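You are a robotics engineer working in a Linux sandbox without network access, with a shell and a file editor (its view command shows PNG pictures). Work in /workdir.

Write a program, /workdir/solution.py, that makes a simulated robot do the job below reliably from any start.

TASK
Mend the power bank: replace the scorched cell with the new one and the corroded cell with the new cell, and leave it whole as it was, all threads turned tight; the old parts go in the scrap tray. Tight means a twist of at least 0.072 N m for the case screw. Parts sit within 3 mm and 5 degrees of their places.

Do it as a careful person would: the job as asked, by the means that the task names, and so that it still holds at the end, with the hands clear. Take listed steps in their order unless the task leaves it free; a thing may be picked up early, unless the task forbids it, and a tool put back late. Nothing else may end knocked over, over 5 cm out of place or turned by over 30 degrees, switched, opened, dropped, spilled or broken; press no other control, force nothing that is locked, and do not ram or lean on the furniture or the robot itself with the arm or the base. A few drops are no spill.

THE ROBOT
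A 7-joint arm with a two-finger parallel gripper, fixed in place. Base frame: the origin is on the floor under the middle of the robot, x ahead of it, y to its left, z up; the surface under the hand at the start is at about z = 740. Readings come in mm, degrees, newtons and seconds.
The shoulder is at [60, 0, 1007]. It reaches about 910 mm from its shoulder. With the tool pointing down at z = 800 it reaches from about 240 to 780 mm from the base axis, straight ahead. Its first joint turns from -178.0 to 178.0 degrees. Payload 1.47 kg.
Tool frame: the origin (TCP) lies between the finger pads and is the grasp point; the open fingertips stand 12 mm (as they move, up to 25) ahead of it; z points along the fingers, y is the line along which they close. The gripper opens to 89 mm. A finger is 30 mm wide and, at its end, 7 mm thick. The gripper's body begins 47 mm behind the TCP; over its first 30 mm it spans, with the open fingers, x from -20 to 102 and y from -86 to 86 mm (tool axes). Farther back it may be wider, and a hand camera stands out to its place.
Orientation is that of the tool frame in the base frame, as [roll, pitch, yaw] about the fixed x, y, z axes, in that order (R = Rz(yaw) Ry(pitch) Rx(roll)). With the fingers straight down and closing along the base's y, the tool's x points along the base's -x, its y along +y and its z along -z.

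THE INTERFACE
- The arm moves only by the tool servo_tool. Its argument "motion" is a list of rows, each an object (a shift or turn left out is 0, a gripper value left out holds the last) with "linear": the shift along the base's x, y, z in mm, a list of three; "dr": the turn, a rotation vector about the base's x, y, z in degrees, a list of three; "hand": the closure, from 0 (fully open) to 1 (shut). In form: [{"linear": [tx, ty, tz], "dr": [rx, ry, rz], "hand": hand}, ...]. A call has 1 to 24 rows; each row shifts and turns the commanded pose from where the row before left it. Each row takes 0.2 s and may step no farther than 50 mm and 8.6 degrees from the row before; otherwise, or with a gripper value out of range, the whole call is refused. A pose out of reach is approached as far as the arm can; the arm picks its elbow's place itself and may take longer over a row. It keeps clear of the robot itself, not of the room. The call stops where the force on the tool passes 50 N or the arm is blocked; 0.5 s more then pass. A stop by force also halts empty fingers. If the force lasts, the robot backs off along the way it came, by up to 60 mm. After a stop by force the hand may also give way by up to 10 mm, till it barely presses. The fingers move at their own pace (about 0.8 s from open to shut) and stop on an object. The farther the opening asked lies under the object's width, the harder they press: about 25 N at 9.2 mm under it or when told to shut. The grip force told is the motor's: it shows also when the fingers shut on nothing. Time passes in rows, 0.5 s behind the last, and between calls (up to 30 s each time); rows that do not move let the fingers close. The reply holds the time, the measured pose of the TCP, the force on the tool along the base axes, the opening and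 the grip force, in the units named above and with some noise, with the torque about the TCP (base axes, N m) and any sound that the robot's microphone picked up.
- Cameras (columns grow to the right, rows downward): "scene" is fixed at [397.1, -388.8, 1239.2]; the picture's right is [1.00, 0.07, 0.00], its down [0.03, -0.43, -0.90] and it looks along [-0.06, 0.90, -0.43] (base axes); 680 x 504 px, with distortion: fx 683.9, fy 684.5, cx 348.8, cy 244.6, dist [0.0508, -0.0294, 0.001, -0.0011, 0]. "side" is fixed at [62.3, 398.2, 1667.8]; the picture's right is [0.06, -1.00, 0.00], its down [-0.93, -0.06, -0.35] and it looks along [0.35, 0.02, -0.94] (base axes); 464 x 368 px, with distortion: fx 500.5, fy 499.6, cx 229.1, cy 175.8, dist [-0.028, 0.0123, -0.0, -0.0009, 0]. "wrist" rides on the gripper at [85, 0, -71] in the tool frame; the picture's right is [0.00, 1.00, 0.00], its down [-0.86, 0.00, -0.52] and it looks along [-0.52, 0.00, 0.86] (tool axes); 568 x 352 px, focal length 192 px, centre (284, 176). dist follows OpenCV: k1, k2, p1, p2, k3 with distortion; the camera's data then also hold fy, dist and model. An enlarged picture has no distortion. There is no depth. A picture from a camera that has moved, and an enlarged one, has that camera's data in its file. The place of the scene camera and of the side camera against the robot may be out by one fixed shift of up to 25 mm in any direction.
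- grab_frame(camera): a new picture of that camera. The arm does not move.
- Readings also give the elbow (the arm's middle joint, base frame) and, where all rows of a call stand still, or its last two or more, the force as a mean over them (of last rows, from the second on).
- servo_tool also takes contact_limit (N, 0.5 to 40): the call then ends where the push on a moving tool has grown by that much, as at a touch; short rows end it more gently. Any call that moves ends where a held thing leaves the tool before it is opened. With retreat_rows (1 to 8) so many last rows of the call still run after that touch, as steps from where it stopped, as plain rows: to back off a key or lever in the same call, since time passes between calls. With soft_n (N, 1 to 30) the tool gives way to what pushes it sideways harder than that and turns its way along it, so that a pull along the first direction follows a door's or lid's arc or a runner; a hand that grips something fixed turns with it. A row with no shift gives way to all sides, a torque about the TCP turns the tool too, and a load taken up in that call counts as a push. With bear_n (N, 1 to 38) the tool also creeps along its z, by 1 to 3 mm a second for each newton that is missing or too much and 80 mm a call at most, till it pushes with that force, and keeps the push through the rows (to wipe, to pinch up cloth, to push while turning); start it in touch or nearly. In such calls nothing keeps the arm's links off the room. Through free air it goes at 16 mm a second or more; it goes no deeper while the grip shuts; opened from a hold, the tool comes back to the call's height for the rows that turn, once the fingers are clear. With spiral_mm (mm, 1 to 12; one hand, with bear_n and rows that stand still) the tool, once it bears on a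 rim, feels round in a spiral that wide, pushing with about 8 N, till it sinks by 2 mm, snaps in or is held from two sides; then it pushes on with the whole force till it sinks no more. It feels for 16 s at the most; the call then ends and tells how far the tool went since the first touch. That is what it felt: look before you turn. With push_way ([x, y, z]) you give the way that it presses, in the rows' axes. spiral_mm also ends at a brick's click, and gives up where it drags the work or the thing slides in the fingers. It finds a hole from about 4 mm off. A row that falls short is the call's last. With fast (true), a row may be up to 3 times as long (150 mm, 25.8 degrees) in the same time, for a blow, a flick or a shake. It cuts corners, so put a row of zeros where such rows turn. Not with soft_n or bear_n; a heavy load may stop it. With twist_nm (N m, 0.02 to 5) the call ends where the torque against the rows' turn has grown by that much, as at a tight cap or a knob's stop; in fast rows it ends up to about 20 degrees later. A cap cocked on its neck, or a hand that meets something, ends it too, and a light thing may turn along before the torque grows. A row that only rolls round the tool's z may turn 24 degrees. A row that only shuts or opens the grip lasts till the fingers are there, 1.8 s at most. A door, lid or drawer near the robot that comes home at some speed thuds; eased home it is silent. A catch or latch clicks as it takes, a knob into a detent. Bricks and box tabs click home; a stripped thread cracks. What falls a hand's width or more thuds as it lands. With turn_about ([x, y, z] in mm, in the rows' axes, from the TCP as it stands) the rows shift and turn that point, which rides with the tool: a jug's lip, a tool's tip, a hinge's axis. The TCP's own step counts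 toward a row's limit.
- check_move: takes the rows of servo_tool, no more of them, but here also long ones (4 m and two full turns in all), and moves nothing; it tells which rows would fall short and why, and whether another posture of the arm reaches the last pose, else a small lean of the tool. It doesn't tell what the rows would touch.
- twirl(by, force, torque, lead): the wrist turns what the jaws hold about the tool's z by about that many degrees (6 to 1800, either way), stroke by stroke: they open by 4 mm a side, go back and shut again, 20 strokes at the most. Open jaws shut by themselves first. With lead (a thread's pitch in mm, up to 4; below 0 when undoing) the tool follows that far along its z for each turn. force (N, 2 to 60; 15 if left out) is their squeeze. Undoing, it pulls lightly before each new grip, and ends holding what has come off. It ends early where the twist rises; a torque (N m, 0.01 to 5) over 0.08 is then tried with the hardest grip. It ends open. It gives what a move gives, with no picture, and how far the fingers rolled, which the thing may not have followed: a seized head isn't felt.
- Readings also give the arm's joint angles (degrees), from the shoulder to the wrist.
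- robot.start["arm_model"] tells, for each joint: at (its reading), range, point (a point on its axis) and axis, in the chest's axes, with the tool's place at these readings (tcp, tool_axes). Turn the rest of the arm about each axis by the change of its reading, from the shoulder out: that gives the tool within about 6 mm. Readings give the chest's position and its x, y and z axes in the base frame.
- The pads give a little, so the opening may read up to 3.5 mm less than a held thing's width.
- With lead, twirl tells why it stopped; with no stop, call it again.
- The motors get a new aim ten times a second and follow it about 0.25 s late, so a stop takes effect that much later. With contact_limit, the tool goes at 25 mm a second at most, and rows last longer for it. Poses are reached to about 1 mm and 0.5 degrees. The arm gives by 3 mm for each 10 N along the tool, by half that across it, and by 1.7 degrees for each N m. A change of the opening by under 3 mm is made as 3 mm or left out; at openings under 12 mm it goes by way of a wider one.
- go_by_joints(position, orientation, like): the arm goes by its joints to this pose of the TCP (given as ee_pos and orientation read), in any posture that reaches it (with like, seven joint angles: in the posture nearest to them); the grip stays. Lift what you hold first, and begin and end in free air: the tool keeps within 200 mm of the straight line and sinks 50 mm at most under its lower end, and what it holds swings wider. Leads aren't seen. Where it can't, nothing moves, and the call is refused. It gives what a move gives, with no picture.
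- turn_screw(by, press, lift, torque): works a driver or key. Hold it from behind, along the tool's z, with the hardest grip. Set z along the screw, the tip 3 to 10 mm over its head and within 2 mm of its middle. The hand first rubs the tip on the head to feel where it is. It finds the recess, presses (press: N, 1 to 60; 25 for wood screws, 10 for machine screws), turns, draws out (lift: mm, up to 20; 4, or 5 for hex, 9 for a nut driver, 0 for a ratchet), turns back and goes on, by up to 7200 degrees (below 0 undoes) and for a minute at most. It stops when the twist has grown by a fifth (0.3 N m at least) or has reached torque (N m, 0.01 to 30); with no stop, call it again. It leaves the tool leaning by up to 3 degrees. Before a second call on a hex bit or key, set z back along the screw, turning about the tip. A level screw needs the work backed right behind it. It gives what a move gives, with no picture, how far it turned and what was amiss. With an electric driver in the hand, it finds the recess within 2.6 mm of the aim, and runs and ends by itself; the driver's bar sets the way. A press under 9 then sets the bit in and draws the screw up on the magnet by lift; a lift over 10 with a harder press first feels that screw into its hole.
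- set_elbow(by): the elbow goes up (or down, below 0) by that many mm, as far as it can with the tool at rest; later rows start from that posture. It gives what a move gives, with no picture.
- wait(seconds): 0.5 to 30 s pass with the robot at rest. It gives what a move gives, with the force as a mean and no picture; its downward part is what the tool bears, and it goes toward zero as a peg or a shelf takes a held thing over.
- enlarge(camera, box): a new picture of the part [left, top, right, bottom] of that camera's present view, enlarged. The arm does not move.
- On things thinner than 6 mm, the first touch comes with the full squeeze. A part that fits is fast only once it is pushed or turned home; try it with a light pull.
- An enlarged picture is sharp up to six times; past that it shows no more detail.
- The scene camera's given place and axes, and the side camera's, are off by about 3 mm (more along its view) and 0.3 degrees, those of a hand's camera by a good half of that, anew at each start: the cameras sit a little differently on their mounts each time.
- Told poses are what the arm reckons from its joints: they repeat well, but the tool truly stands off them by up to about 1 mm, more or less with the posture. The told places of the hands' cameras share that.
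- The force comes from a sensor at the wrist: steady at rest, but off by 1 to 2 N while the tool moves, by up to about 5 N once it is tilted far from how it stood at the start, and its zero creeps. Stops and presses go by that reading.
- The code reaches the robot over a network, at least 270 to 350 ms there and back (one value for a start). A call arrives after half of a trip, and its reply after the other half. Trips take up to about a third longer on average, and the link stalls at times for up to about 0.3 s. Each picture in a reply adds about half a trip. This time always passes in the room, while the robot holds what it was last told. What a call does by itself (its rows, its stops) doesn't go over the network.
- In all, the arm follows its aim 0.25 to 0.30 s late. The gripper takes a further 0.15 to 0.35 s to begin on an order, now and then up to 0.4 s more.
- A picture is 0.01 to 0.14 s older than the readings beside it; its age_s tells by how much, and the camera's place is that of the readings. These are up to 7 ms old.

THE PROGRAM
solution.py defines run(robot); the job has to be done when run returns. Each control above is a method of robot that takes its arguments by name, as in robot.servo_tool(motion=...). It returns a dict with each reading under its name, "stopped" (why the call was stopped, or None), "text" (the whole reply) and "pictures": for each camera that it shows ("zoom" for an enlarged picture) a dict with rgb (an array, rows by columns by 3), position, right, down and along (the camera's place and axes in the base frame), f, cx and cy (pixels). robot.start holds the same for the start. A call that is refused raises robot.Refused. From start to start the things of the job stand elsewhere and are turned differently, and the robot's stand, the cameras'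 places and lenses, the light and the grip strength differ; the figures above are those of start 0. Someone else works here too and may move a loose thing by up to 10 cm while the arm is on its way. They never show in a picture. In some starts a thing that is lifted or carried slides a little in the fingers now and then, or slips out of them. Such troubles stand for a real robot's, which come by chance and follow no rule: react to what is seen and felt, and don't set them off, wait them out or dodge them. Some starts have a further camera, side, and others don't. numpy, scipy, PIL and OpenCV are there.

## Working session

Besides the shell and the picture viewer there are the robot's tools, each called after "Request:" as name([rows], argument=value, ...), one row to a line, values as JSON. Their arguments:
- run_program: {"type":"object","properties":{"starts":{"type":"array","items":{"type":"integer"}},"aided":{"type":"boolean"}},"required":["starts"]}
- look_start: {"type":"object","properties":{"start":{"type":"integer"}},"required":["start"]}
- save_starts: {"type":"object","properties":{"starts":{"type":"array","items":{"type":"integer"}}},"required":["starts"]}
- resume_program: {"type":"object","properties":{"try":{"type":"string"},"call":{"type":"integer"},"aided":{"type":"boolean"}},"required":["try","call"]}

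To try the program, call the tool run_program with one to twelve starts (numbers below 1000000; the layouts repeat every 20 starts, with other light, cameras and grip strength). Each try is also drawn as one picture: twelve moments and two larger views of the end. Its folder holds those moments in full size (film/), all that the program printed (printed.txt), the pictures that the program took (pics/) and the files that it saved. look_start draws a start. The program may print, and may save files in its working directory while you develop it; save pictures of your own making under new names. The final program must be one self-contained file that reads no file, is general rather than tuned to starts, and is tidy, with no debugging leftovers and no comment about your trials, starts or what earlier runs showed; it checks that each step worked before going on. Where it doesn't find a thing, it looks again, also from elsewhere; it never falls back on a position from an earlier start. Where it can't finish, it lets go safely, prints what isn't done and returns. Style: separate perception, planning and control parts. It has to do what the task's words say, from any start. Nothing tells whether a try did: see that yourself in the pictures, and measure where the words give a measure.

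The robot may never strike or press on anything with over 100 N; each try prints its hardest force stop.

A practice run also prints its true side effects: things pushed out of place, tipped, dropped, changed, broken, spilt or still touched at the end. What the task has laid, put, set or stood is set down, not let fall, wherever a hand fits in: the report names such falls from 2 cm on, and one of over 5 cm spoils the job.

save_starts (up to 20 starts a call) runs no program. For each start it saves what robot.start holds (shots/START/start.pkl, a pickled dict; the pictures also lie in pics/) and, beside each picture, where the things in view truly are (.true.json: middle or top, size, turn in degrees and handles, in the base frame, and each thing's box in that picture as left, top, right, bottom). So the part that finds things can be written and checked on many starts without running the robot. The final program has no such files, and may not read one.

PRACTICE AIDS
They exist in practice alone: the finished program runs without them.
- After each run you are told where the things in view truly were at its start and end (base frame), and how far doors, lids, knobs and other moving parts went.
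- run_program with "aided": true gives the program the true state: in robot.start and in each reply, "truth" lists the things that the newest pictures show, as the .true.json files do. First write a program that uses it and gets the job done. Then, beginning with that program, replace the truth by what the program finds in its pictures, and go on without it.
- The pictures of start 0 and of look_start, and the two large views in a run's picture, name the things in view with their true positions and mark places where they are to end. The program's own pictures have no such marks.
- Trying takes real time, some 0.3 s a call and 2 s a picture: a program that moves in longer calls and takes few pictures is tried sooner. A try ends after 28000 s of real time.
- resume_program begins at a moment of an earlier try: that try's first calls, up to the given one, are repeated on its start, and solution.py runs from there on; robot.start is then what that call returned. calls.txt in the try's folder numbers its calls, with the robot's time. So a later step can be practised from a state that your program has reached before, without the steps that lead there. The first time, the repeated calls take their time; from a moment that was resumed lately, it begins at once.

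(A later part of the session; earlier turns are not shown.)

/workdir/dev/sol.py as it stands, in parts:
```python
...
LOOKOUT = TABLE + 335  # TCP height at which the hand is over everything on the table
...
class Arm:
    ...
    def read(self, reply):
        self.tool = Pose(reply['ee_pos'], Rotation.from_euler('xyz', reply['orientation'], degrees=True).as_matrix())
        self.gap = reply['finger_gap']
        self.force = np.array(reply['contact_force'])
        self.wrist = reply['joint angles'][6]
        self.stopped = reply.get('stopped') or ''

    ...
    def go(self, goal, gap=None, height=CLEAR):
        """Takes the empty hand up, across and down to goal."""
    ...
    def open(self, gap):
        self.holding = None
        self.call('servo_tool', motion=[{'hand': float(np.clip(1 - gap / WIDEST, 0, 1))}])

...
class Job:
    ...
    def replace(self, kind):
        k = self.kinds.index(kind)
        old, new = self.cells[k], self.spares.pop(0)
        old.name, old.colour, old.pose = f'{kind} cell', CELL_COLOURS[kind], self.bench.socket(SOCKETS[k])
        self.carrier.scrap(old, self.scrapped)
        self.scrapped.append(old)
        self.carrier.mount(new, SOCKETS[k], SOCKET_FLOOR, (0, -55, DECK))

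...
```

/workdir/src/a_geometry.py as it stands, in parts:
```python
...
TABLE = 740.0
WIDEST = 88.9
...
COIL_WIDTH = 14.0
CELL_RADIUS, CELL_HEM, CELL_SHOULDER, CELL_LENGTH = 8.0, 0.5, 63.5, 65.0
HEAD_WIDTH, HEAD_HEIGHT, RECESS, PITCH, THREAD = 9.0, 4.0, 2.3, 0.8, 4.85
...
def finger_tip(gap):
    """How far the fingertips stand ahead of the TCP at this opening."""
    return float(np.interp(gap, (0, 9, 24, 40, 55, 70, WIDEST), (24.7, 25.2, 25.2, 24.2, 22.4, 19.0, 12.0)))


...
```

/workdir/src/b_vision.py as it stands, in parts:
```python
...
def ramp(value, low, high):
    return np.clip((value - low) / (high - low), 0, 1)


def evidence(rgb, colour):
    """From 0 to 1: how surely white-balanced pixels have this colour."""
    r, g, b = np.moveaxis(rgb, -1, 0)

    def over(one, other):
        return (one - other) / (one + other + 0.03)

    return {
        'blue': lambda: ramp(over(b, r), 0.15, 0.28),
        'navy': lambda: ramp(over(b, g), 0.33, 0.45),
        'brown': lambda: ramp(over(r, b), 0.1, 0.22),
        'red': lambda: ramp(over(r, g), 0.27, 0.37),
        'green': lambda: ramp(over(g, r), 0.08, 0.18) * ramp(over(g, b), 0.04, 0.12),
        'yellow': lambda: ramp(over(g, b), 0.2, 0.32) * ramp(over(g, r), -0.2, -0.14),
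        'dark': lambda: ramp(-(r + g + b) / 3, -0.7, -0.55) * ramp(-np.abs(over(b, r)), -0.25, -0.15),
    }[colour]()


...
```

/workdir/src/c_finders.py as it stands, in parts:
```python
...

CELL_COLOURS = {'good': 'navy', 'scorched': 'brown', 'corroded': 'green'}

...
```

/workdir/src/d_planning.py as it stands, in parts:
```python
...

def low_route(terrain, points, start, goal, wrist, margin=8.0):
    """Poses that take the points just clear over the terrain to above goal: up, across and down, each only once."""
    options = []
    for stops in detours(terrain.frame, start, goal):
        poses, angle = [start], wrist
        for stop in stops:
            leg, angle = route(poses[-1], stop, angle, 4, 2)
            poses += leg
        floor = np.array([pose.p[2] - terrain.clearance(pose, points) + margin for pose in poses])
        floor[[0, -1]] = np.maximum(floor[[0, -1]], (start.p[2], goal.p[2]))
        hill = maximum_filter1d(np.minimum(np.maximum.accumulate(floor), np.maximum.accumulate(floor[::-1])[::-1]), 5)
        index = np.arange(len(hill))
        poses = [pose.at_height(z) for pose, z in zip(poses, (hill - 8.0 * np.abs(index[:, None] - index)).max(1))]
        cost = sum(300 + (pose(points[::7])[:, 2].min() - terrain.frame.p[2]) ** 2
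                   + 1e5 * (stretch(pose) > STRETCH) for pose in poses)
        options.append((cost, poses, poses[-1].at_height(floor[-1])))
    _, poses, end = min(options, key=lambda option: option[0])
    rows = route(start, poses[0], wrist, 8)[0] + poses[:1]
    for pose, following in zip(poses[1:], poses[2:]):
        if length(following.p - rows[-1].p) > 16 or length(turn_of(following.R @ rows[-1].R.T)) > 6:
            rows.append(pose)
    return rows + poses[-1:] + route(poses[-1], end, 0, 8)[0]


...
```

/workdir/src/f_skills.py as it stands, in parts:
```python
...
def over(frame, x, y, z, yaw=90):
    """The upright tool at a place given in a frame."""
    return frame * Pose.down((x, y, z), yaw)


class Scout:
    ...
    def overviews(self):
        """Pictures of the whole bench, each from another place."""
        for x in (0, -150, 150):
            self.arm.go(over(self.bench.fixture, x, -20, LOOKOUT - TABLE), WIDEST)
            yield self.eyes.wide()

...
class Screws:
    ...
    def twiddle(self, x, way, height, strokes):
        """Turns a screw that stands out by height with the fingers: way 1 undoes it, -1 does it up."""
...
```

```bash
cd /workdir && ls dev tmp | head -100 && cat dev/build.py dev/util.py dev/show.py dev/lg.sh && ls runs | tail -30 && cat dev/hooks.py 2>/dev/null
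```

```text
dev:
__pycache__
build.py
core.py
hooks.py
lg.sh
lib.py
mont.py
show.py
sol.py
sol_old.py
util.py
x1.py
x2.py
x3.py
x4.py
x5.py
xs.py

tmp:
a.png
cal.py
cal2.py
col.py
hand.py
joint.py
lay.py
m0.png
m12.png
m18.png
m6.png
t1.py
t2.py
truth.py
import sys,glob
src=''.join(open(f).read() for f in sorted(glob.glob('/workdir/src/*.py')))
open('/workdir/dev/sol.py','w').write(src)
if len(sys.argv)>1 and sys.argv[1]=='final': open('/workdir/solution.py','w').write(src)
elif len(sys.argv)>1: open('/workdir/solution.py','w').write(src+'\n\n'+open('/workdir/dev/hooks.py').read()+''.join('\n\n'+open(f).read() for f in sys.argv[2:]))
import sys,pickle,glob,os; sys.path.insert(0,'/workdir/dev')
import numpy as np,cv2
from scipy.spatial.transform import Rotation
np.set_printoptions(suppress=True,precision=2,linewidth=170)
def draw(view,items,up=1):
    im=cv2.resize(np.clip(view.rgb*140,0,255).astype(np.uint8)[:,:,::-1].copy(),None,fx=up,fy=up,interpolation=cv2.INTER_CUBIC)
    for pose,outline,boxes in items:
        P=pose(outline.points); k=view.shows(P,boxes)
        for p in view.project(P[k]): cv2.circle(im,tuple(np.round(((p+.5)*up-.5)*16).astype(int)),10,(0,0,255),-1,cv2.LINE_AA,4)
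    return im
def cook(o,ns):
    if isinstance(o,list): return [cook(q,ns) for q in o]
    if isinstance(o,tuple) and o and isinstance(o[0],str):
        if o[0]=='Pose': return ns['Pose'](o[1],o[2])
        if o[0]=='Box': return ns['Box'](cook(o[1],ns),o[2],o[3])
        c=ns[o[0]]; x=c.__new__(c); x.__dict__.update({k:cook(v,ns) for k,v in o[1].items()}); return x
    return o
def ldv(f):
    d=pickle.load(open(f,'rb'))
    if 'camera' not in d:
        import sol_old as sol
        return sol.View(d['picture'],d['white'],d['mount'],d['tool'] and sol.Pose(*d['tool']),d['gap'])
    import sol; ns=sol.__dict__
    v=sol.View(d['picture'],cook(d['camera'],ns),d['white'],cook(d['boxes'],ns),cook(d['tool'],ns))
    v.bench=cook(d['bench'],ns); v.held=cook(d['held'],ns); v.who=d['who']; v.n=d['n']; v.name=os.path.basename(f)[:-4]
    t=os.path.dirname(f)+'/table.pkl'
    if v.bench and os.path.exists(t): v.bench.table=pickle.load(open(t,'rb'))
    return v
import sys; sys.path.insert(0,'/workdir/dev')
from util import *; from mont import mont
# usage: show.py RUN COLS n n n ...   (fit overlay if there is one)
r=f'/workdir/runs/{sys.argv[1]}/'; ims=[]
for a in sys.argv[3:]:
    if ':' in a: rr,a=a.split(':'); r=f'/workdir/runs/{rr}/'
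    raw=a.endswith('r'); lo,_,hi=a.rstrip('r').partition('-')
    for n in range(int(lo),int(hi or lo)+1):
        j=sorted(glob.glob(r+f'v{n:03d}_*.jpg'),key=os.path.getmtime)
        im=cv2.imread(j[-1]) if j and not raw else draw(ldv(r+f'v{n:03d}.pkl'),[])
        cv2.putText(im,f'{r.split("/")[-2]} {n}',(4,14),0,.5,(0,255,255),1); ims.append(im)
mont(ims,'/workdir/tmp/a.png',int(sys.argv[2]))
#!/bin/bash
# lg.sh RUN FROM TO [width]: log lines between two call numbers, shortened
awk -v a=$2 -v b=$3 '{ if (match($0,/#[0-9]+/)) n=substr($0,RSTART+1,RLENGTH-1)+0; if (n>=a && n<=b) print }' /workdir/runs/$1/log.txt | sed -E 's/: the force on the tool changed.*//; s/STOP stopped in row/STOP/; s/\{.mean force.: (\[[^]]*\])\}/M\1/; s/ T \[[^,]*, [^,]*, ([^]]*)\]/ Tz \1/; s/ +/ /g; s/\[ /[/g; s/ \]/]/g; s/ f [0-9]+ \[568 352\]//; s/view<//; s/ q7 -?[0-9]+//' | cut -c1-${4:-170}
014_start5
014_start6
014_start8
015_start0
015_start1
015_start10
015_start12
015_start14
015_start15
015_start16
015_start18
015_start2
015_start5
015_start6
015_start9
016_start0
016_start12
017_start0
018_start0
018_start1
018_start10
018_start14
018_start2
018_start3
019_start3
020_start0
021_start10
021_start2
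021_start4
021_start5
import sys as _sys, pickle as _pickle, time as _time, os as _os, traceback as _tb, builtins as _bi
np.set_printoptions(suppress=True, precision=2, linewidth=220)
_LOG = open('log.txt', 'a'); _S = {'n': 0, 'pic': 0, 'job': None, 't': 0}
def log(*a): _bi.print(*a, file=_LOG, flush=True)
def print(*a): log('!!!', *a); _bi.print(f"#{_S['n']}", *a)
def _frame():
    return _S['bench'].fixture if 'bench' in _S else Pose()
def loc(p):
    if isinstance(p, Pose):
        q = _frame().inv() * p; up = q.R[:, 2] * np.sign(q.R[2, 2])
        return f"{np.round(q.p, 2)} y{q.yaw:.1f} t{np.round(np.degrees(np.arcsin(up[:2])), 1)}"
    return np.round(_frame().inv()(p), 2)
def _who(skip=2):
    f = _sys._getframe(skip); names = []
    while f and len(names) < 12:
        if not f.f_code.co_name.startswith(('_', '<')): names.append(f.f_code.co_name)
        f = f.f_back
    names = [n for n in names if n not in ('call', 'follow', 'run', 'fit_pose', 'mend', 'travel', 'move', 'view', 'close', 'wide', 'step', 'persist')]
    return '<'.join(names[:3])
class _Robot:
    def __init__(s, r): s._r = r; s.start = r.start; s.Refused = r.Refused
    def __getattr__(s, name):
        def _call(**k):
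            r = getattr(s._r, name)(**k); _S['n'] += 1
            known = {'stopped','text','t','ee_pos','orientation','contact_force','ft_torque','finger_gap','grip_force','joint angles','elbow',"joints allow a turn about the tool's z of",'chest position','chest axes','truth','pictures', 'mean force'}
            if 'ee_pos' in r and name not in ('grab_frame', 'enlarge'):
                tool = Pose(r['ee_pos'], Rotation.from_euler('xyz', r['orientation'], degrees=True).as_matrix()); _S['t'] = r['t']
                log(f"#{_S['n']} {r['t']:.0f}s {_who()}", loc(tool), 'F', np.round(_frame().R.T @ r['contact_force'], 1), 'T', np.round(_frame().R.T @ r['ft_torque'], 3).tolist(), 'g', r['finger_gap'], r['grip_force'], 'q7', round(r['joint angles'][6]),
                    ('STOP ' + r['stopped'][:100]) if r['stopped'] else '', {a: b for a, b in r.items() if a not in known and not a.startswith('stopped')} or '')
                if name == 'turn_screw': log('   text:', r['text'].split('ee_pos')[0][:300].replace('\n', ' | '), '...', r['text'][-200:].replace('\n', ' | '))
            elif name == 'check_move': log(f"#{_S['n']} check", r['text'][:200].replace('\n', ' '))
            _S['reply'] = r
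            return r
        return _call
def _raw(o):
    if isinstance(o, Pose): return ('Pose', o.p, o.R)
    if isinstance(o, Box): return ('Box', _raw(o.pose), o.low, o.high)
    if isinstance(o, (Part, Bench)): return (type(o).__name__, {k: _raw(v) for k, v in o.__dict__.items() if k != 'table' or _S.get('table')})
    if isinstance(o, list): return [_raw(q) for q in o]
    return o
_view_init = View.__init__
def _vi(self, picture, camera, white=None, boxes=(), tool=None):
    _view_init(self, picture, camera, white, boxes, tool); _S['pic'] += 1; self.name = f"v{_S['pic']:03d}"
    j = _S['job']; c = j and j.carrier; e = j and j.scout and j.scout.eyes
    if 'bench' in _S and _S['bench'].table and not _os.path.exists('table.pkl'): _pickle.dump(_S['bench'].table, open('table.pkl', 'wb'))
    _pickle.dump(dict(picture=dict(picture), camera=_raw(camera), white=white, boxes=_raw(list(boxes)), tool=_raw(tool), bench=_raw(_S.get('bench')), held=_raw(c and c.held), who=_who(), n=_S['n'],
                      eyes=e and (e.errors, e.mount, e.white), kinds=j and j.kinds), open(self.name + '.pkl', 'wb'))
    log(f"  #{_S['n']} pic", self.name, _who(), 'f', round(self.f))
View.__init__ = _vi
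_fit0 = fit
def fit(place, sigma, reaches):
    x, share = _fit0(place, sigma, reaches); ims = {}
    for view, camera, pose, outline, boxes in place(x):
        im = ims.setdefault(view.name, np.clip(view.rgb * 150, 0, 255).astype(np.uint8)[:, :, ::-1].copy())
        P = pose(outline.points)
        for p in view.project(P[view.shows(P, boxes)], camera): cv2.circle(im, tuple(np.round(p * 16).astype(int)), 8, (0, 0, 255), -1, cv2.LINE_AA, 4)
    for n, im in ims.items(): cv2.imwrite(f"{n}_{_who().split('<')[0]}.jpg", im)
    log('  fit', _who(), list(ims), 'x', x, 'share %.2f' % share)
    return x, share
_search0 = search
def search(view, *a, **k):
    r = _search0(view, *a, **k); log('  search', _who(), view.name, [(round(s, 2), loc(p)) for s, p in r]); return r
_job_init, _bench_init = Job.__init__, Bench.__init__
def _ji(self, robot): _S['job'] = self; _job_init(self, robot)
def _bi_(self, f): _S['bench'] = self; _bench_init(self, f)
Job.__init__, Bench.__init__ = _ji, _bi_
def truth(*names):
    r = _S['job'].arm.robot._r.grab_frame(camera='scene'); _S['n'] += 1
    for t in r.get('truth', []):
        if 'centre' in t and any(n in t['name'] for n in names): log('   TRUTH', t['name'], loc(t['centre']), t['size'], t['yaw'], t['tilt'], t['foot_top_z'])
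_run0 = run
def run(robot):
    try: _run0(_Robot(robot))
    except Exception: log(_tb.format_exc()); _bi.print(_tb.format_exc()[-600:])
    log('END', _S['t'])
    if 'bench' in _S:
        for p in _S['bench'].parts: log('   part', p.name, np.round(p.middle, 1), loc(p.pose))
def _spy(name):
    f = globals()[name]
    def _g(*a, **k):
        r = f(*a, **k); show = lambda r: loc(r) if isinstance(r, Pose) else ('hold', np.round(r.tool.p, 1), round(r.tool.tilt)) if isinstance(r, Hold) else [show(q) for q in r] if isinstance(r, (list, tuple)) else r
        log('  >', name, show(r)); return r
    globals()[name] = _g
for _n in ('cell_kinds', 'find_cap', 'find_tip', 'fit_pose', 'choose_hold'): _spy(_n)
def _spym(cls, name):
    f = getattr(cls, name)
    def _g(self, *a, **k):
        r = f(self, *a, **k); log('  >', name, r); return r
    setattr(cls, name, _g)
_spym(Screws, 'height')
```

```bash
cd /workdir && python3 - <<'E'
import re
def sub(f,a,b):
    s=open(f).read(); assert s.count(a)==1,(f,a,s.count(a)); open(f,'w').write(s.replace(a,b))
sub('src/f_skills.py',"""        for x in (0, -150, 150):
            self.arm.go(over(self.bench.fixture, x, -20, LOOKOUT - TABLE), WIDEST)""","""        for x, y in ((0, -20), (-160, 70), (160, 70), (-160, -100), (160, -100)):
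            self.arm.go(over(self.bench.fixture, x, y, LOOKOUT - TABLE), WIDEST)""")
sub('src/b_vision.py',"""        'yellow': lambda:""","""        'teal': lambda: ramp(over(g, r), 0.07, 0.13) * ramp(over(g, b), -0.09, -0.03),
        'yellow': lambda:""")
sub('src/c_finders.py',"'corroded': 'green'","'corroded': 'teal'")
sub('src/a_geometry.py',"(24.7, 25.2,","(24.3, 25.2,")
sub('src/a_geometry.py',"8.0, 0.5, 63.5, 65.0","8.0, 1.8, 63.1, 65.0")
sub('src/d_planning.py',"margin=8.0","margin=12.0")
E
grep -n "teal" -n src/*.py; cat tmp/col.py | head -30; grep -n "twiddle\|> height" runs/021_start4/log.txt | cut -c1-170 | sed -n '1,5p;60,200p' | tail -75
```

```text
src/b_vision.py:33:        'teal': lambda: ramp(over(g, r), 0.07, 0.13) * ramp(over(g, b), -0.09, -0.03),
src/c_finders.py:162:CELL_COLOURS = {'good': 'navy', 'scorched': 'brown', 'corroded': 'teal'}
import sys; sys.path.insert(0,'/workdir/tmp')
from cal import *
for s in (1,2,3,4,5,8,10,11,17):
    r=f'/workdir/runs/014_start{s}/'; c,yaw=pickle.load(open(r+'bank.pkl','rb'))
    o=ld(r+'over.pkl',None); white=np.median(o.raw[110:145,200:360],axis=(0,1)); B=Pose.level([*c,740],yaw)
    o=ld(r+'over.pkl',white); h=ld(r+'h90.pkl',white); c9=ld(r+'c90.pkl',white)
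    f=lambda v,p: v.colours(v.project(B(np.array([p],float))))[0]
    red=o.rgb[:100,:250].reshape(-1,3); red=red[(red[:,0]-red[:,1])/(red[:,0]+red[:,1]+.05)>.2]
    print(s,'white',white,'fix',f(c9,(40,27,26)),'cov',f(c9,(45,5,96)),'hold',f(h,(250,-20,30)),'yel',f(h,(247,44,95)),'cell',f(h,(220,-21,45)),'red',np.median(red,0),'floor',o.rgb[175:185,150:200].mean((0,1)))
383:#288 617s open<twiddle<by_hand [-59.6   -0.47 122.9 ] y-36.4 t[-0.1  0.1] F [-0.1 -0.1 -0.5] T [0.028, 0.0, 0.01] g 14.7 0.1 q7 116  
384:#289 620s roll<twiddle<by_hand [-60.03   0.23 122.6 ] y-156.0 t[-0.  -0.2] F [-0.2  0.2 -0.3] T [-0.021, -0.035, 0.01] g 14.7 0.1 q7 -115  
385:#290 622s open<shut<twiddle [-59.46   0.24 122.7 ] y-156.2 t[-0.  -0.2] F [-0.1 -0.1 -0.2] T [-0.049, -0.021, 0.02] g 9.1 28.3 q7 -114  
386:#291 625s roll<twiddle<by_hand [-59.54   0.45 122.3 ] y-36.6 t[ 0.1 -0.2] F [-0.5  0.2 -0.4] T [0.028, 0.0, 0.0] g 9.1 28.2 q7 116  
387:#292 627s open<twiddle<by_hand [-59.54   0.45 122.1 ] y-36.4 t[ 0.1 -0.2] F [-0.1 -0.  -0.4] T [0.0, -0.014, 0.02] g 14.7 0.0 q7 115  
388:#293 630s roll<twiddle<by_hand [-58.83   0.31 122.7 ] y-156.2 t[-0.2 -0.1] F [-0.6 -0.1 -0.4] T [0.021, -0.064, 0.02] g 14.7 0.2 q7 -115  
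389:#294 631s open<shut<twiddle [-59.32   0.1  122.6 ] y-156.3 t[-0.2 -0.1] F [-0.4  0.1 -0.3] T [0.014, -0.028, 0.01] g 8.8 27.5 q7 -114  
390:#295 634s roll<twiddle<by_hand [-59.25  -0.26 121.9 ] y-36.6 t[ 0.  -0.1] F [-0.2 -0.1 -0.4] T [0.007, -0.021, 0.02] g 8.8 28.2 q7 115  
391:#296 636s open<twiddle<by_hand [-59.32  -0.33 121.8 ] y-36.5 t[ 0.  -0.1] F [-0.4 -0.1 -0.5] T [0.0, -0.028, 0.01] g 14.4 0.1 q7 115  
392:#297 639s roll<twiddle<by_hand [-59.75  -0.47 122.9 ] y-156.3 t[-0.2 -0.2] F [-0.3 -0.3 -0.3] T [0.035, -0.021, 0.01] g 14.4 0.0 q7 -114  
393:#298 640s open<shut<twiddle [-59.6   -0.61 122.8 ] y-156.6 t[-0.3 -0.1] F [-0.4  0.1 -0.3] T [0.028, -0.028, 0.0] g 8.8 28.2 q7 -114  
394:#299 644s roll<twiddle<by_hand [-59.39  -0.4  122.4 ] y-36.6 t[ 0.1 -0.1] F [-0.1 -0.3 -0.3] T [0.028, 0.014, 0.0] g 8.8 28.3 q7 115  
395:#300 645s open<twiddle<by_hand [-59.32  -0.47 122.3 ] y-36.5 t[ 0.1 -0.1] F [-0.2 -0.2 -0.5] T [0.028, -0.028, 0.01] g 14.7 0.0 q7 115  
396:#301 648s roll<twiddle<by_hand [-59.39  -0.26 122.4 ] y-156.4 t[ 0. -0.] F [ 0.  -0.6 -0.6] T [0.085, 0.028, 0.02] g 14.7 0.1 q7 -114  
397:#302 650s open<shut<twiddle [-59.46  -0.05 122.7 ] y-156.5 t[-0.  0.] F [-0.3 -0.3 -0.4] T [0.021, -0.007, 0.0] g 8.8 28.4 q7 -114  
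398:#303 653s roll<twiddle<by_hand [-59.54   0.31 121.9 ] y-36.5 t[-0.  -0.4] F [-0.1 -0.1 -0.5] T [0.028, 0.014, 0.02] g 8.8 27.7 q7 116  
399:#304 654s open<twiddle<by_hand [-59.46   0.24 121.9 ] y-36.5 t[-0.1 -0.3] F [-0.1 -0.2 -0.5] T [0.035, 0.007, 0.01] g 14.7 0.0 q7 115  
400:#305 657s roll<twiddle<by_hand [-60.1   -0.26 121.7 ] y-156.3 t[-0.1 -0. ] F [-0.6 -0.  -0.8] T [0.0, -0.057, 0.02] g 14.7 0.1 q7 -114  
401:#306 659s open<shut<twiddle [-59.82  -0.26 121.9 ] y-156.5 t[-0.1 -0. ] F [-0.5  0.2 -0.7] T [0.014, -0.042, 0.02] g 8.8 28.0 q7 -114  
402:#307 663s roll<twiddle<by_hand [-59.61  -0.19 121.7 ] y-36.4 t[ 0.1 -0.2] F [ 0.2 -0.2 -0.5] T [0.014, -0.014, 0.0] g 8.8 27.9 q7 115  
403:#308 664s open<twiddle<by_hand [-59.46  -0.05 122.8 ] y-36.4 t[ 0.1 -0.2] F [-0.2 -0.2 -0.6] T [0.021, -0.007, 0.0] g 14.4 0.1 q7 115  
404:#309 668s roll<twiddle<by_hand [-59.39   0.45 122.2 ] y-156.5 t[-0.1 -0.2] F [-0.4  0.1 -0.5] T [-0.014, -0.028, 0.01] g 14.4 0.1 q7 -114  
405:#310 670s open<shut<twiddle [-59.39   0.45 122.2 ] y-156.5 t[-0.1 -0.2] F [-0.4  0.1 -0.6] T [-0.007, -0.035, 0.0] g 8.8 28.4 q7 -114  
406:#311 673s roll<twiddle<by_hand [-59.32   0.1  121.7 ] y-36.5 t[ 0.1 -0.1] F [-0.3  0.6 -0.1] T [0.035, -0.021, 0.04] g 8.8 28.0 q7 115  
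407:#312 674s open<twiddle<by_hand [-59.39  -0.26 121.6 ] y-36.5 t[ 0.1 -0.1] F [-0.4 -0.3  0. ] T [0.035, -0.035, 0.01] g 14.7 0.2 q7 115  
408:#313 677s roll<twiddle<by_hand [-59.46  -0.61 122.1 ] y-156.3 t[-0.1 -0.3] F [-0.2  0.2 -0.4] T [-0.035, -0.021, 0.0] g 14.7 0.0 q7 -114  
409:#314 679s open<shut<twiddle [-59.46  -0.61 122.4 ] y-156.5 t[-0.1 -0.3] F [-0.1  0.1  0.1] T [-0.028, -0.014, 0.02] g 8.8 28.3 q7 -114  
410:#315 681s roll<twiddle<by_hand [-58.9    0.24 124.2 ] y131.5 t[-0.1 -0.3] F [-0.3 -0.   0.3] T [0.05, -0.021, 0.0] g 0.0 22.1 q7 -45 STOP stopped in row 4: the held t
421:  > height -0.4000682767197077
422:#323 699s go<twiddle<by_hand [ 59.75   0.08 136.5 ] y73.3 t[0.2 0.2] F [-0.4  0.1 -0.5] T [-0.014, -0.028, 0.01] g 16.0 0.2 q7 -2  
423:#324 701s twiddle<by_hand<do_up [ 59.75  -0.06 126.2 ] y73.3 t[0.2 0.2] F [-0.2 -0.1 -0.1] T [0.007, -0.007, 0.01] g 16.0 0.0 q7 -2  
424:#325 702s twiddle<by_hand<do_up [ 59.82   0.01 124.7 ] y72.8 t[0.2 0.2] F [-0.4  0.2 -0.2] T [-0.035, -0.035, 0.02] g 16.0 0.1 q7 -1  
425:#326 704s settle<twiddle<by_hand [ 59.9   -0.06 124.3 ] y72.8 t[0.2 0.2] F [-0.4  0.1 -0.4] T [-0.021, -0.035, 0.01] g 16.0 0.1 q7 -1  
426:#327 705s settle<twiddle<by_hand [ 59.75   0.08 124.2 ] y72.8 t[0.2 0.2] F [-0.3 -0.  -0.3] T [-0.007, -0.021, 0.02] g 16.0 0.0 q7 -1  
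427:#328 707s roll<twiddle<by_hand [ 59.26   0.15 124.5 ] y-167.0 t[-0.   0.1] F [-0.5  0.2 -0.6] T [-0.035, -0.064, 0.01] g 16.0 0.0 q7 -115  
428:#329 709s open<shut<twiddle [ 59.33   0.08 124.4 ] y-166.9 t[-0.   0.1] F [-0.1 -0.5 -0.5] T [-0.014, -0.014, 0.01] g 8.8 27.8 q7 -115  
429:#330 712s roll<twiddle<by_hand [ 59.83  -0.13 123.8 ] y-47.3 t[ 0.1 -0.1] F [-0.6 -0.5 -0.3] T [0.014, -0.014, 0.01] g 8.8 28.3 q7 112  
430:#331 714s open<twiddle<by_hand [ 59.83  -0.13 123.7 ] y-47.2 t[ 0.1 -0.1] F [-0.3 -0.1 -0.5] T [0.007, -0.021, 0.01] g 14.7 0.0 q7 112  
431:#332 717s roll<twiddle<by_hand [ 59.19  -0.06 123.4 ] y-166.9 t[0.1 0.2] F [-0.3  0.1 -0.3] T [-0.028, -0.028, 0.0] g 14.7 0.0 q7 -115  
432:#333 718s open<shut<twiddle [ 59.61  -0.06 123.4 ] y-167.2 t[0.1 0.2] F [-0.3  0.1 -0.4] T [-0.007, -0.035, 0.0] g 8.8 27.2 q7 -114  
433:#334 722s roll<twiddle<by_hand [ 59.75  -0.2  123.1 ] y-46.9 t[-0.1  0.4] F [-0.6  0.2 -0.6] T [0.007, -0.035, 0.0] g 8.8 27.7 q7 112  
434:#335 725s open<twiddle<by_hand [ 59.68  -0.27 124.2 ] y-46.9 t[-0.1  0.4] F [-0.4 -0.4 -0.4] T [0.035, -0.035, 0.01] g 14.7 0.0 q7 112  
435:#336 728s roll<twiddle<by_hand [ 59.26   0.58 123.8 ] y-167.0 t[-0.1 -0. ] F [-0.4 -0.  -0.3] T [-0.007, -0.035, 0.0] g 14.7 0.1 q7 -115  
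436:#337 729s open<shut<twiddle [ 59.83  -0.13 122.9 ] y-167.2 t[-0.   0.1] F [ 0.   0.  -0.4] T [0.007, 0.007, 0.0] g 8.8 27.6 q7 -115  
437:#338 733s roll<twiddle<by_hand [ 59.47   0.51 122.7 ] y-47.0 t[-0.1  0.1] F [-0.6 -0.  -0.4] T [0.007, -0.064, 0.01] g 8.8 27.6 q7 112  
438:#339 735s open<twiddle<by_hand [ 59.68   0.72 123.6 ] y-47.0 t[-0.1  0.1] F [-0.3 -0.  -0.4] T [0.0, -0.028, 0.01] g 14.7 0.1 q7 112  
439:#340 738s roll<twiddle<by_hand [ 59.19   0.5  123.3 ] y-166.7 t[-0.1 -0.1] F [-0.4 -0.1 -0.2] T [0.021, -0.035, 0.0] g 14.7 0.0 q7 -115  
440:#341 740s open<shut<twiddle [ 59.33  -0.34 123.2 ] y-167.0 t[0.1 0. ] F [-0.3  0.3 -0.3] T [-0.007, -0.064, 0.0] g 8.8 28.3 q7 -115  
441:#342 743s roll<twiddle<by_hand [ 59.61  -0.48 122.7 ] y-47.2 t[0.1 0.1] F [-0.7 -0.4 -0.4] T [0.014, -0.028, 0.0] g 8.8 27.9 q7 112  
442:#343 744s open<twiddle<by_hand [ 59.75  -0.2  122.5 ] y-47.0 t[0.1 0.1] F [-0.4 -0.1 -0.2] T [0.021, -0.049, 0.0] g 14.7 0.1 q7 112  
443:#344 747s roll<twiddle<by_hand [ 59.61   0.65 122.2 ] y-166.7 t[0.2 0.3] F [-0.4 -0.2 -0.2] T [0.014, -0.042, 0.01] g 14.7 0.1 q7 -116  
444:#345 749s open<shut<twiddle [ 59.97   0.01 122.4 ] y-167.0 t[0.2 0.3] F [-0.3 -0.  -0.5] T [0.0, -0.057, 0.01] g 8.8 27.7 q7 -115  
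445:#346 752s roll<twiddle<by_hand [ 59.47   0.22 122.  ] y-47.4 t[-0. -0.] F [-0.6 -0.  -0.2] T [0.042, -0.028, 0.0] g 8.8 28.0 q7 112  
446:#347 754s open<twiddle<by_hand [ 59.47   0.22 121.9 ] y-47.2 t[0. 0.] F [-0.4 -0.1 -0.3] T [0.007, -0.035, 0.0] g 14.7 0.0 q7 112  
447:#348 757s roll<twiddle<by_hand [ 58.27   0.29 121.9 ] y-166.6 t[ 0.1 -0.2] F [-0.8 -0.3 -0.5] T [0.036, -0.078, 0.0] g 14.7 0.0 q7 -116  
448:#349 758s open<shut<twiddle [ 58.83   0.15 121.8 ] y-167.0 t[ 0.1 -0.2] F [-0.5 -0.5 -0.4] T [-0.014, -0.071, 0.0] g 8.8 27.5 q7 -116  
449:#350 761s roll<twiddle<by_hand [ 59.33   0.08 121.6 ] y-47.3 t[-0.2 -0.1] F [ 0.8 -0.6 -0.3] T [-0.021, -0.064, 0.0] g 8.8 27.9 q7 113  
450:#351 763s open<twiddle<by_hand [ 59.26   0.15 121.6 ] y-47.2 t[-0.1 -0.1] F [-0.4 -0.1 -0.6] T [0.0, -0.042, 0.0] g 14.7 0.0 q7 112  
451:#352 764s twiddle<by_hand<do_up [ 59.26   0.29 121.9 ] y-47.1 t[-0.1 -0.1] F [-0.5 -0.1 -0.4] T [0.0, -0.042, 0.01] g 14.7 0.0 q7 112  
452:#353 767s roll<twiddle<by_hand [ 59.82   0.72 122.6 ] y-166.8 t[ 0.1 -0.1] F [-0.4  0.6 -0.8] T [-0.071, -0.057, 0.01] g 14.7 0.0 q7 -115  
453:#354 769s open<shut<twiddle [ 59.4   -0.13 122.1 ] y-166.9 t[ 0. -0.] F [-0.2  0.2 -0.2] T [-0.014, -0.0, 0.0] g 8.8 28.1 q7 -115  
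454:#355 772s roll<twiddle<by_hand [ 59.75   0.36 121.4 ] y-47.2 t[0. 0.] F [-0.7 -0.3 -0.3] T [0.028, -0.028, 0.0] g 8.8 27.8 q7 112  
455:#356 773s open<twiddle<by_hand [ 59.75   0.22 121.3 ] y-47.1 t[0. 0.] F [-0.4 -0.2 -0.1] T [0.021, -0.035, 0.0] g 14.4 0.2 q7 112  
456:#357 776s roll<twiddle<by_hand [ 59.4   -0.27 122.2 ] y-166.7 t[-0.  -0.3] F [-0.4 -0.2 -0.2] T [0.021, -0.035, 0.0] g 14.4 0.1 q7 -116  
457:#358 778s open<shut<twiddle [ 59.4   -0.13 122.  ] y-166.9 t[-0.  -0.3] F [-1.1  0.4 -0.2] T [0.014, -0.014, 0.01] g 8.8 27.7 q7 -115  
458:#359 782s roll<twiddle<by_hand [ 59.54   0.01 121.5 ] y-47.0 t[-0.1 -0.1] F [-0.8 -0.1 -0.1] T [-0.014, -0.099, 0.01] g 8.8 27.8 q7 112  
459:#360 783s open<twiddle<by_hand [ 59.68   0.29 122.8 ] y-47.0 t[-0.1 -0.1] F [-0.4 -0.4 -0.2] T [0.05, -0.035, 0.0] g 14.7 0.0 q7 112  
460:#361 787s roll<twiddle<by_hand [ 59.12   0.15 122.9 ] y-167.2 t[ 0.1 -0.3] F [-0.5 -0.2 -0.2] T [0.035, -0.049, 0.0] g 14.7 0.0 q7 -115  
461:#362 788s open<shut<twiddle [ 59.19  -0.06 121.6 ] y-167.2 t[ 0.1 -0.3] F [-0.4  0.3 -0.3] T [0.007, -0.035, 0.0] g 8.8 27.9 q7 -115  
462:#363 791s roll<twiddle<by_hand [ 59.54   0.01 121.4 ] y-47.1 t[-0.  -0.1] F [-0.2 -0.2 -0.5] T [0.028, -0.057, 0.0] g 8.8 27.9 q7 112  
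463:#364 793s open<twiddle<by_hand [ 59.54   0.15 121.5 ] y-47.0 t[-0.1 -0.2] F [-0.2 -0.2 -0.4] T [0.021, -0.007, 0.0] g 14.4 0.1 q7 112  
464:#365 796s roll<twiddle<by_hand [ 59.05   0.22 122.5 ] y-166.9 t[ 0.  -0.2] F [-0.2  0.1 -0.4] T [-0.021, -0.021, 0.0] g 14.4 0.0 q7 -115  
465:#366 798s open<shut<twiddle [ 59.61  -0.2  122.7 ] y-167.1 t[ 0.  -0.2] F [-0.3  0.7 -0.1] T [0.0, -0.028, -0.02] g 8.8 27.8 q7 -115  
466:#367 800s roll<twiddle<by_hand [ 60.46   0.08 124.2 ] y120.7 t[-0.1 -0.3] F [-0.5  0.2  1. ] T [0.0, -0.057, 0.0] g 0.0 21.8 q7 -47 STOP stopped in row 4: the held th
477:  > height -0.5000682767197304
```

```bash
cd /workdir && cat > dev/ed.py <<'E'
def sub(f,a,b):
    f='/workdir/src/'+[n for n in ('a_geometry.py','b_vision.py','c_finders.py','d_planning.py','e_control.py','f_skills.py','g_job.py') if n[0]==f][0]
    s=open(f).read(); assert s.count(a)==1,(f,a,s.count(a)); open(f,'w').write(s.replace(a,b))
E
python3 - <<'E'
import sys; sys.path.insert(0,'dev'); from ed import sub
sub('f',"0.4 if way > 0 else 0.9, 3.0)","0.4, 3.0)")
sub('f',"""            before = height
            try:
                self.twiddle(x, way, height, int(np.ceil(abs(end - height) / PITCH * 360 / self.STROKE + 0.8)))""",
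"""            before, strokes = height, abs(end - height) / PITCH * 360 / self.STROKE
            try:
                self.twiddle(x, way, height, max(1, int(strokes + 1.8 if way > 0 else strokes)))""")
E
python3 dev/build.py dev && python3 -c "import ast;ast.parse(open('solution.py').read())"; df -h /workdir | tail -1; du -sh runs
```

```text
/dev/vda        252G  2.4G   79G   3% /
917M	runs
```

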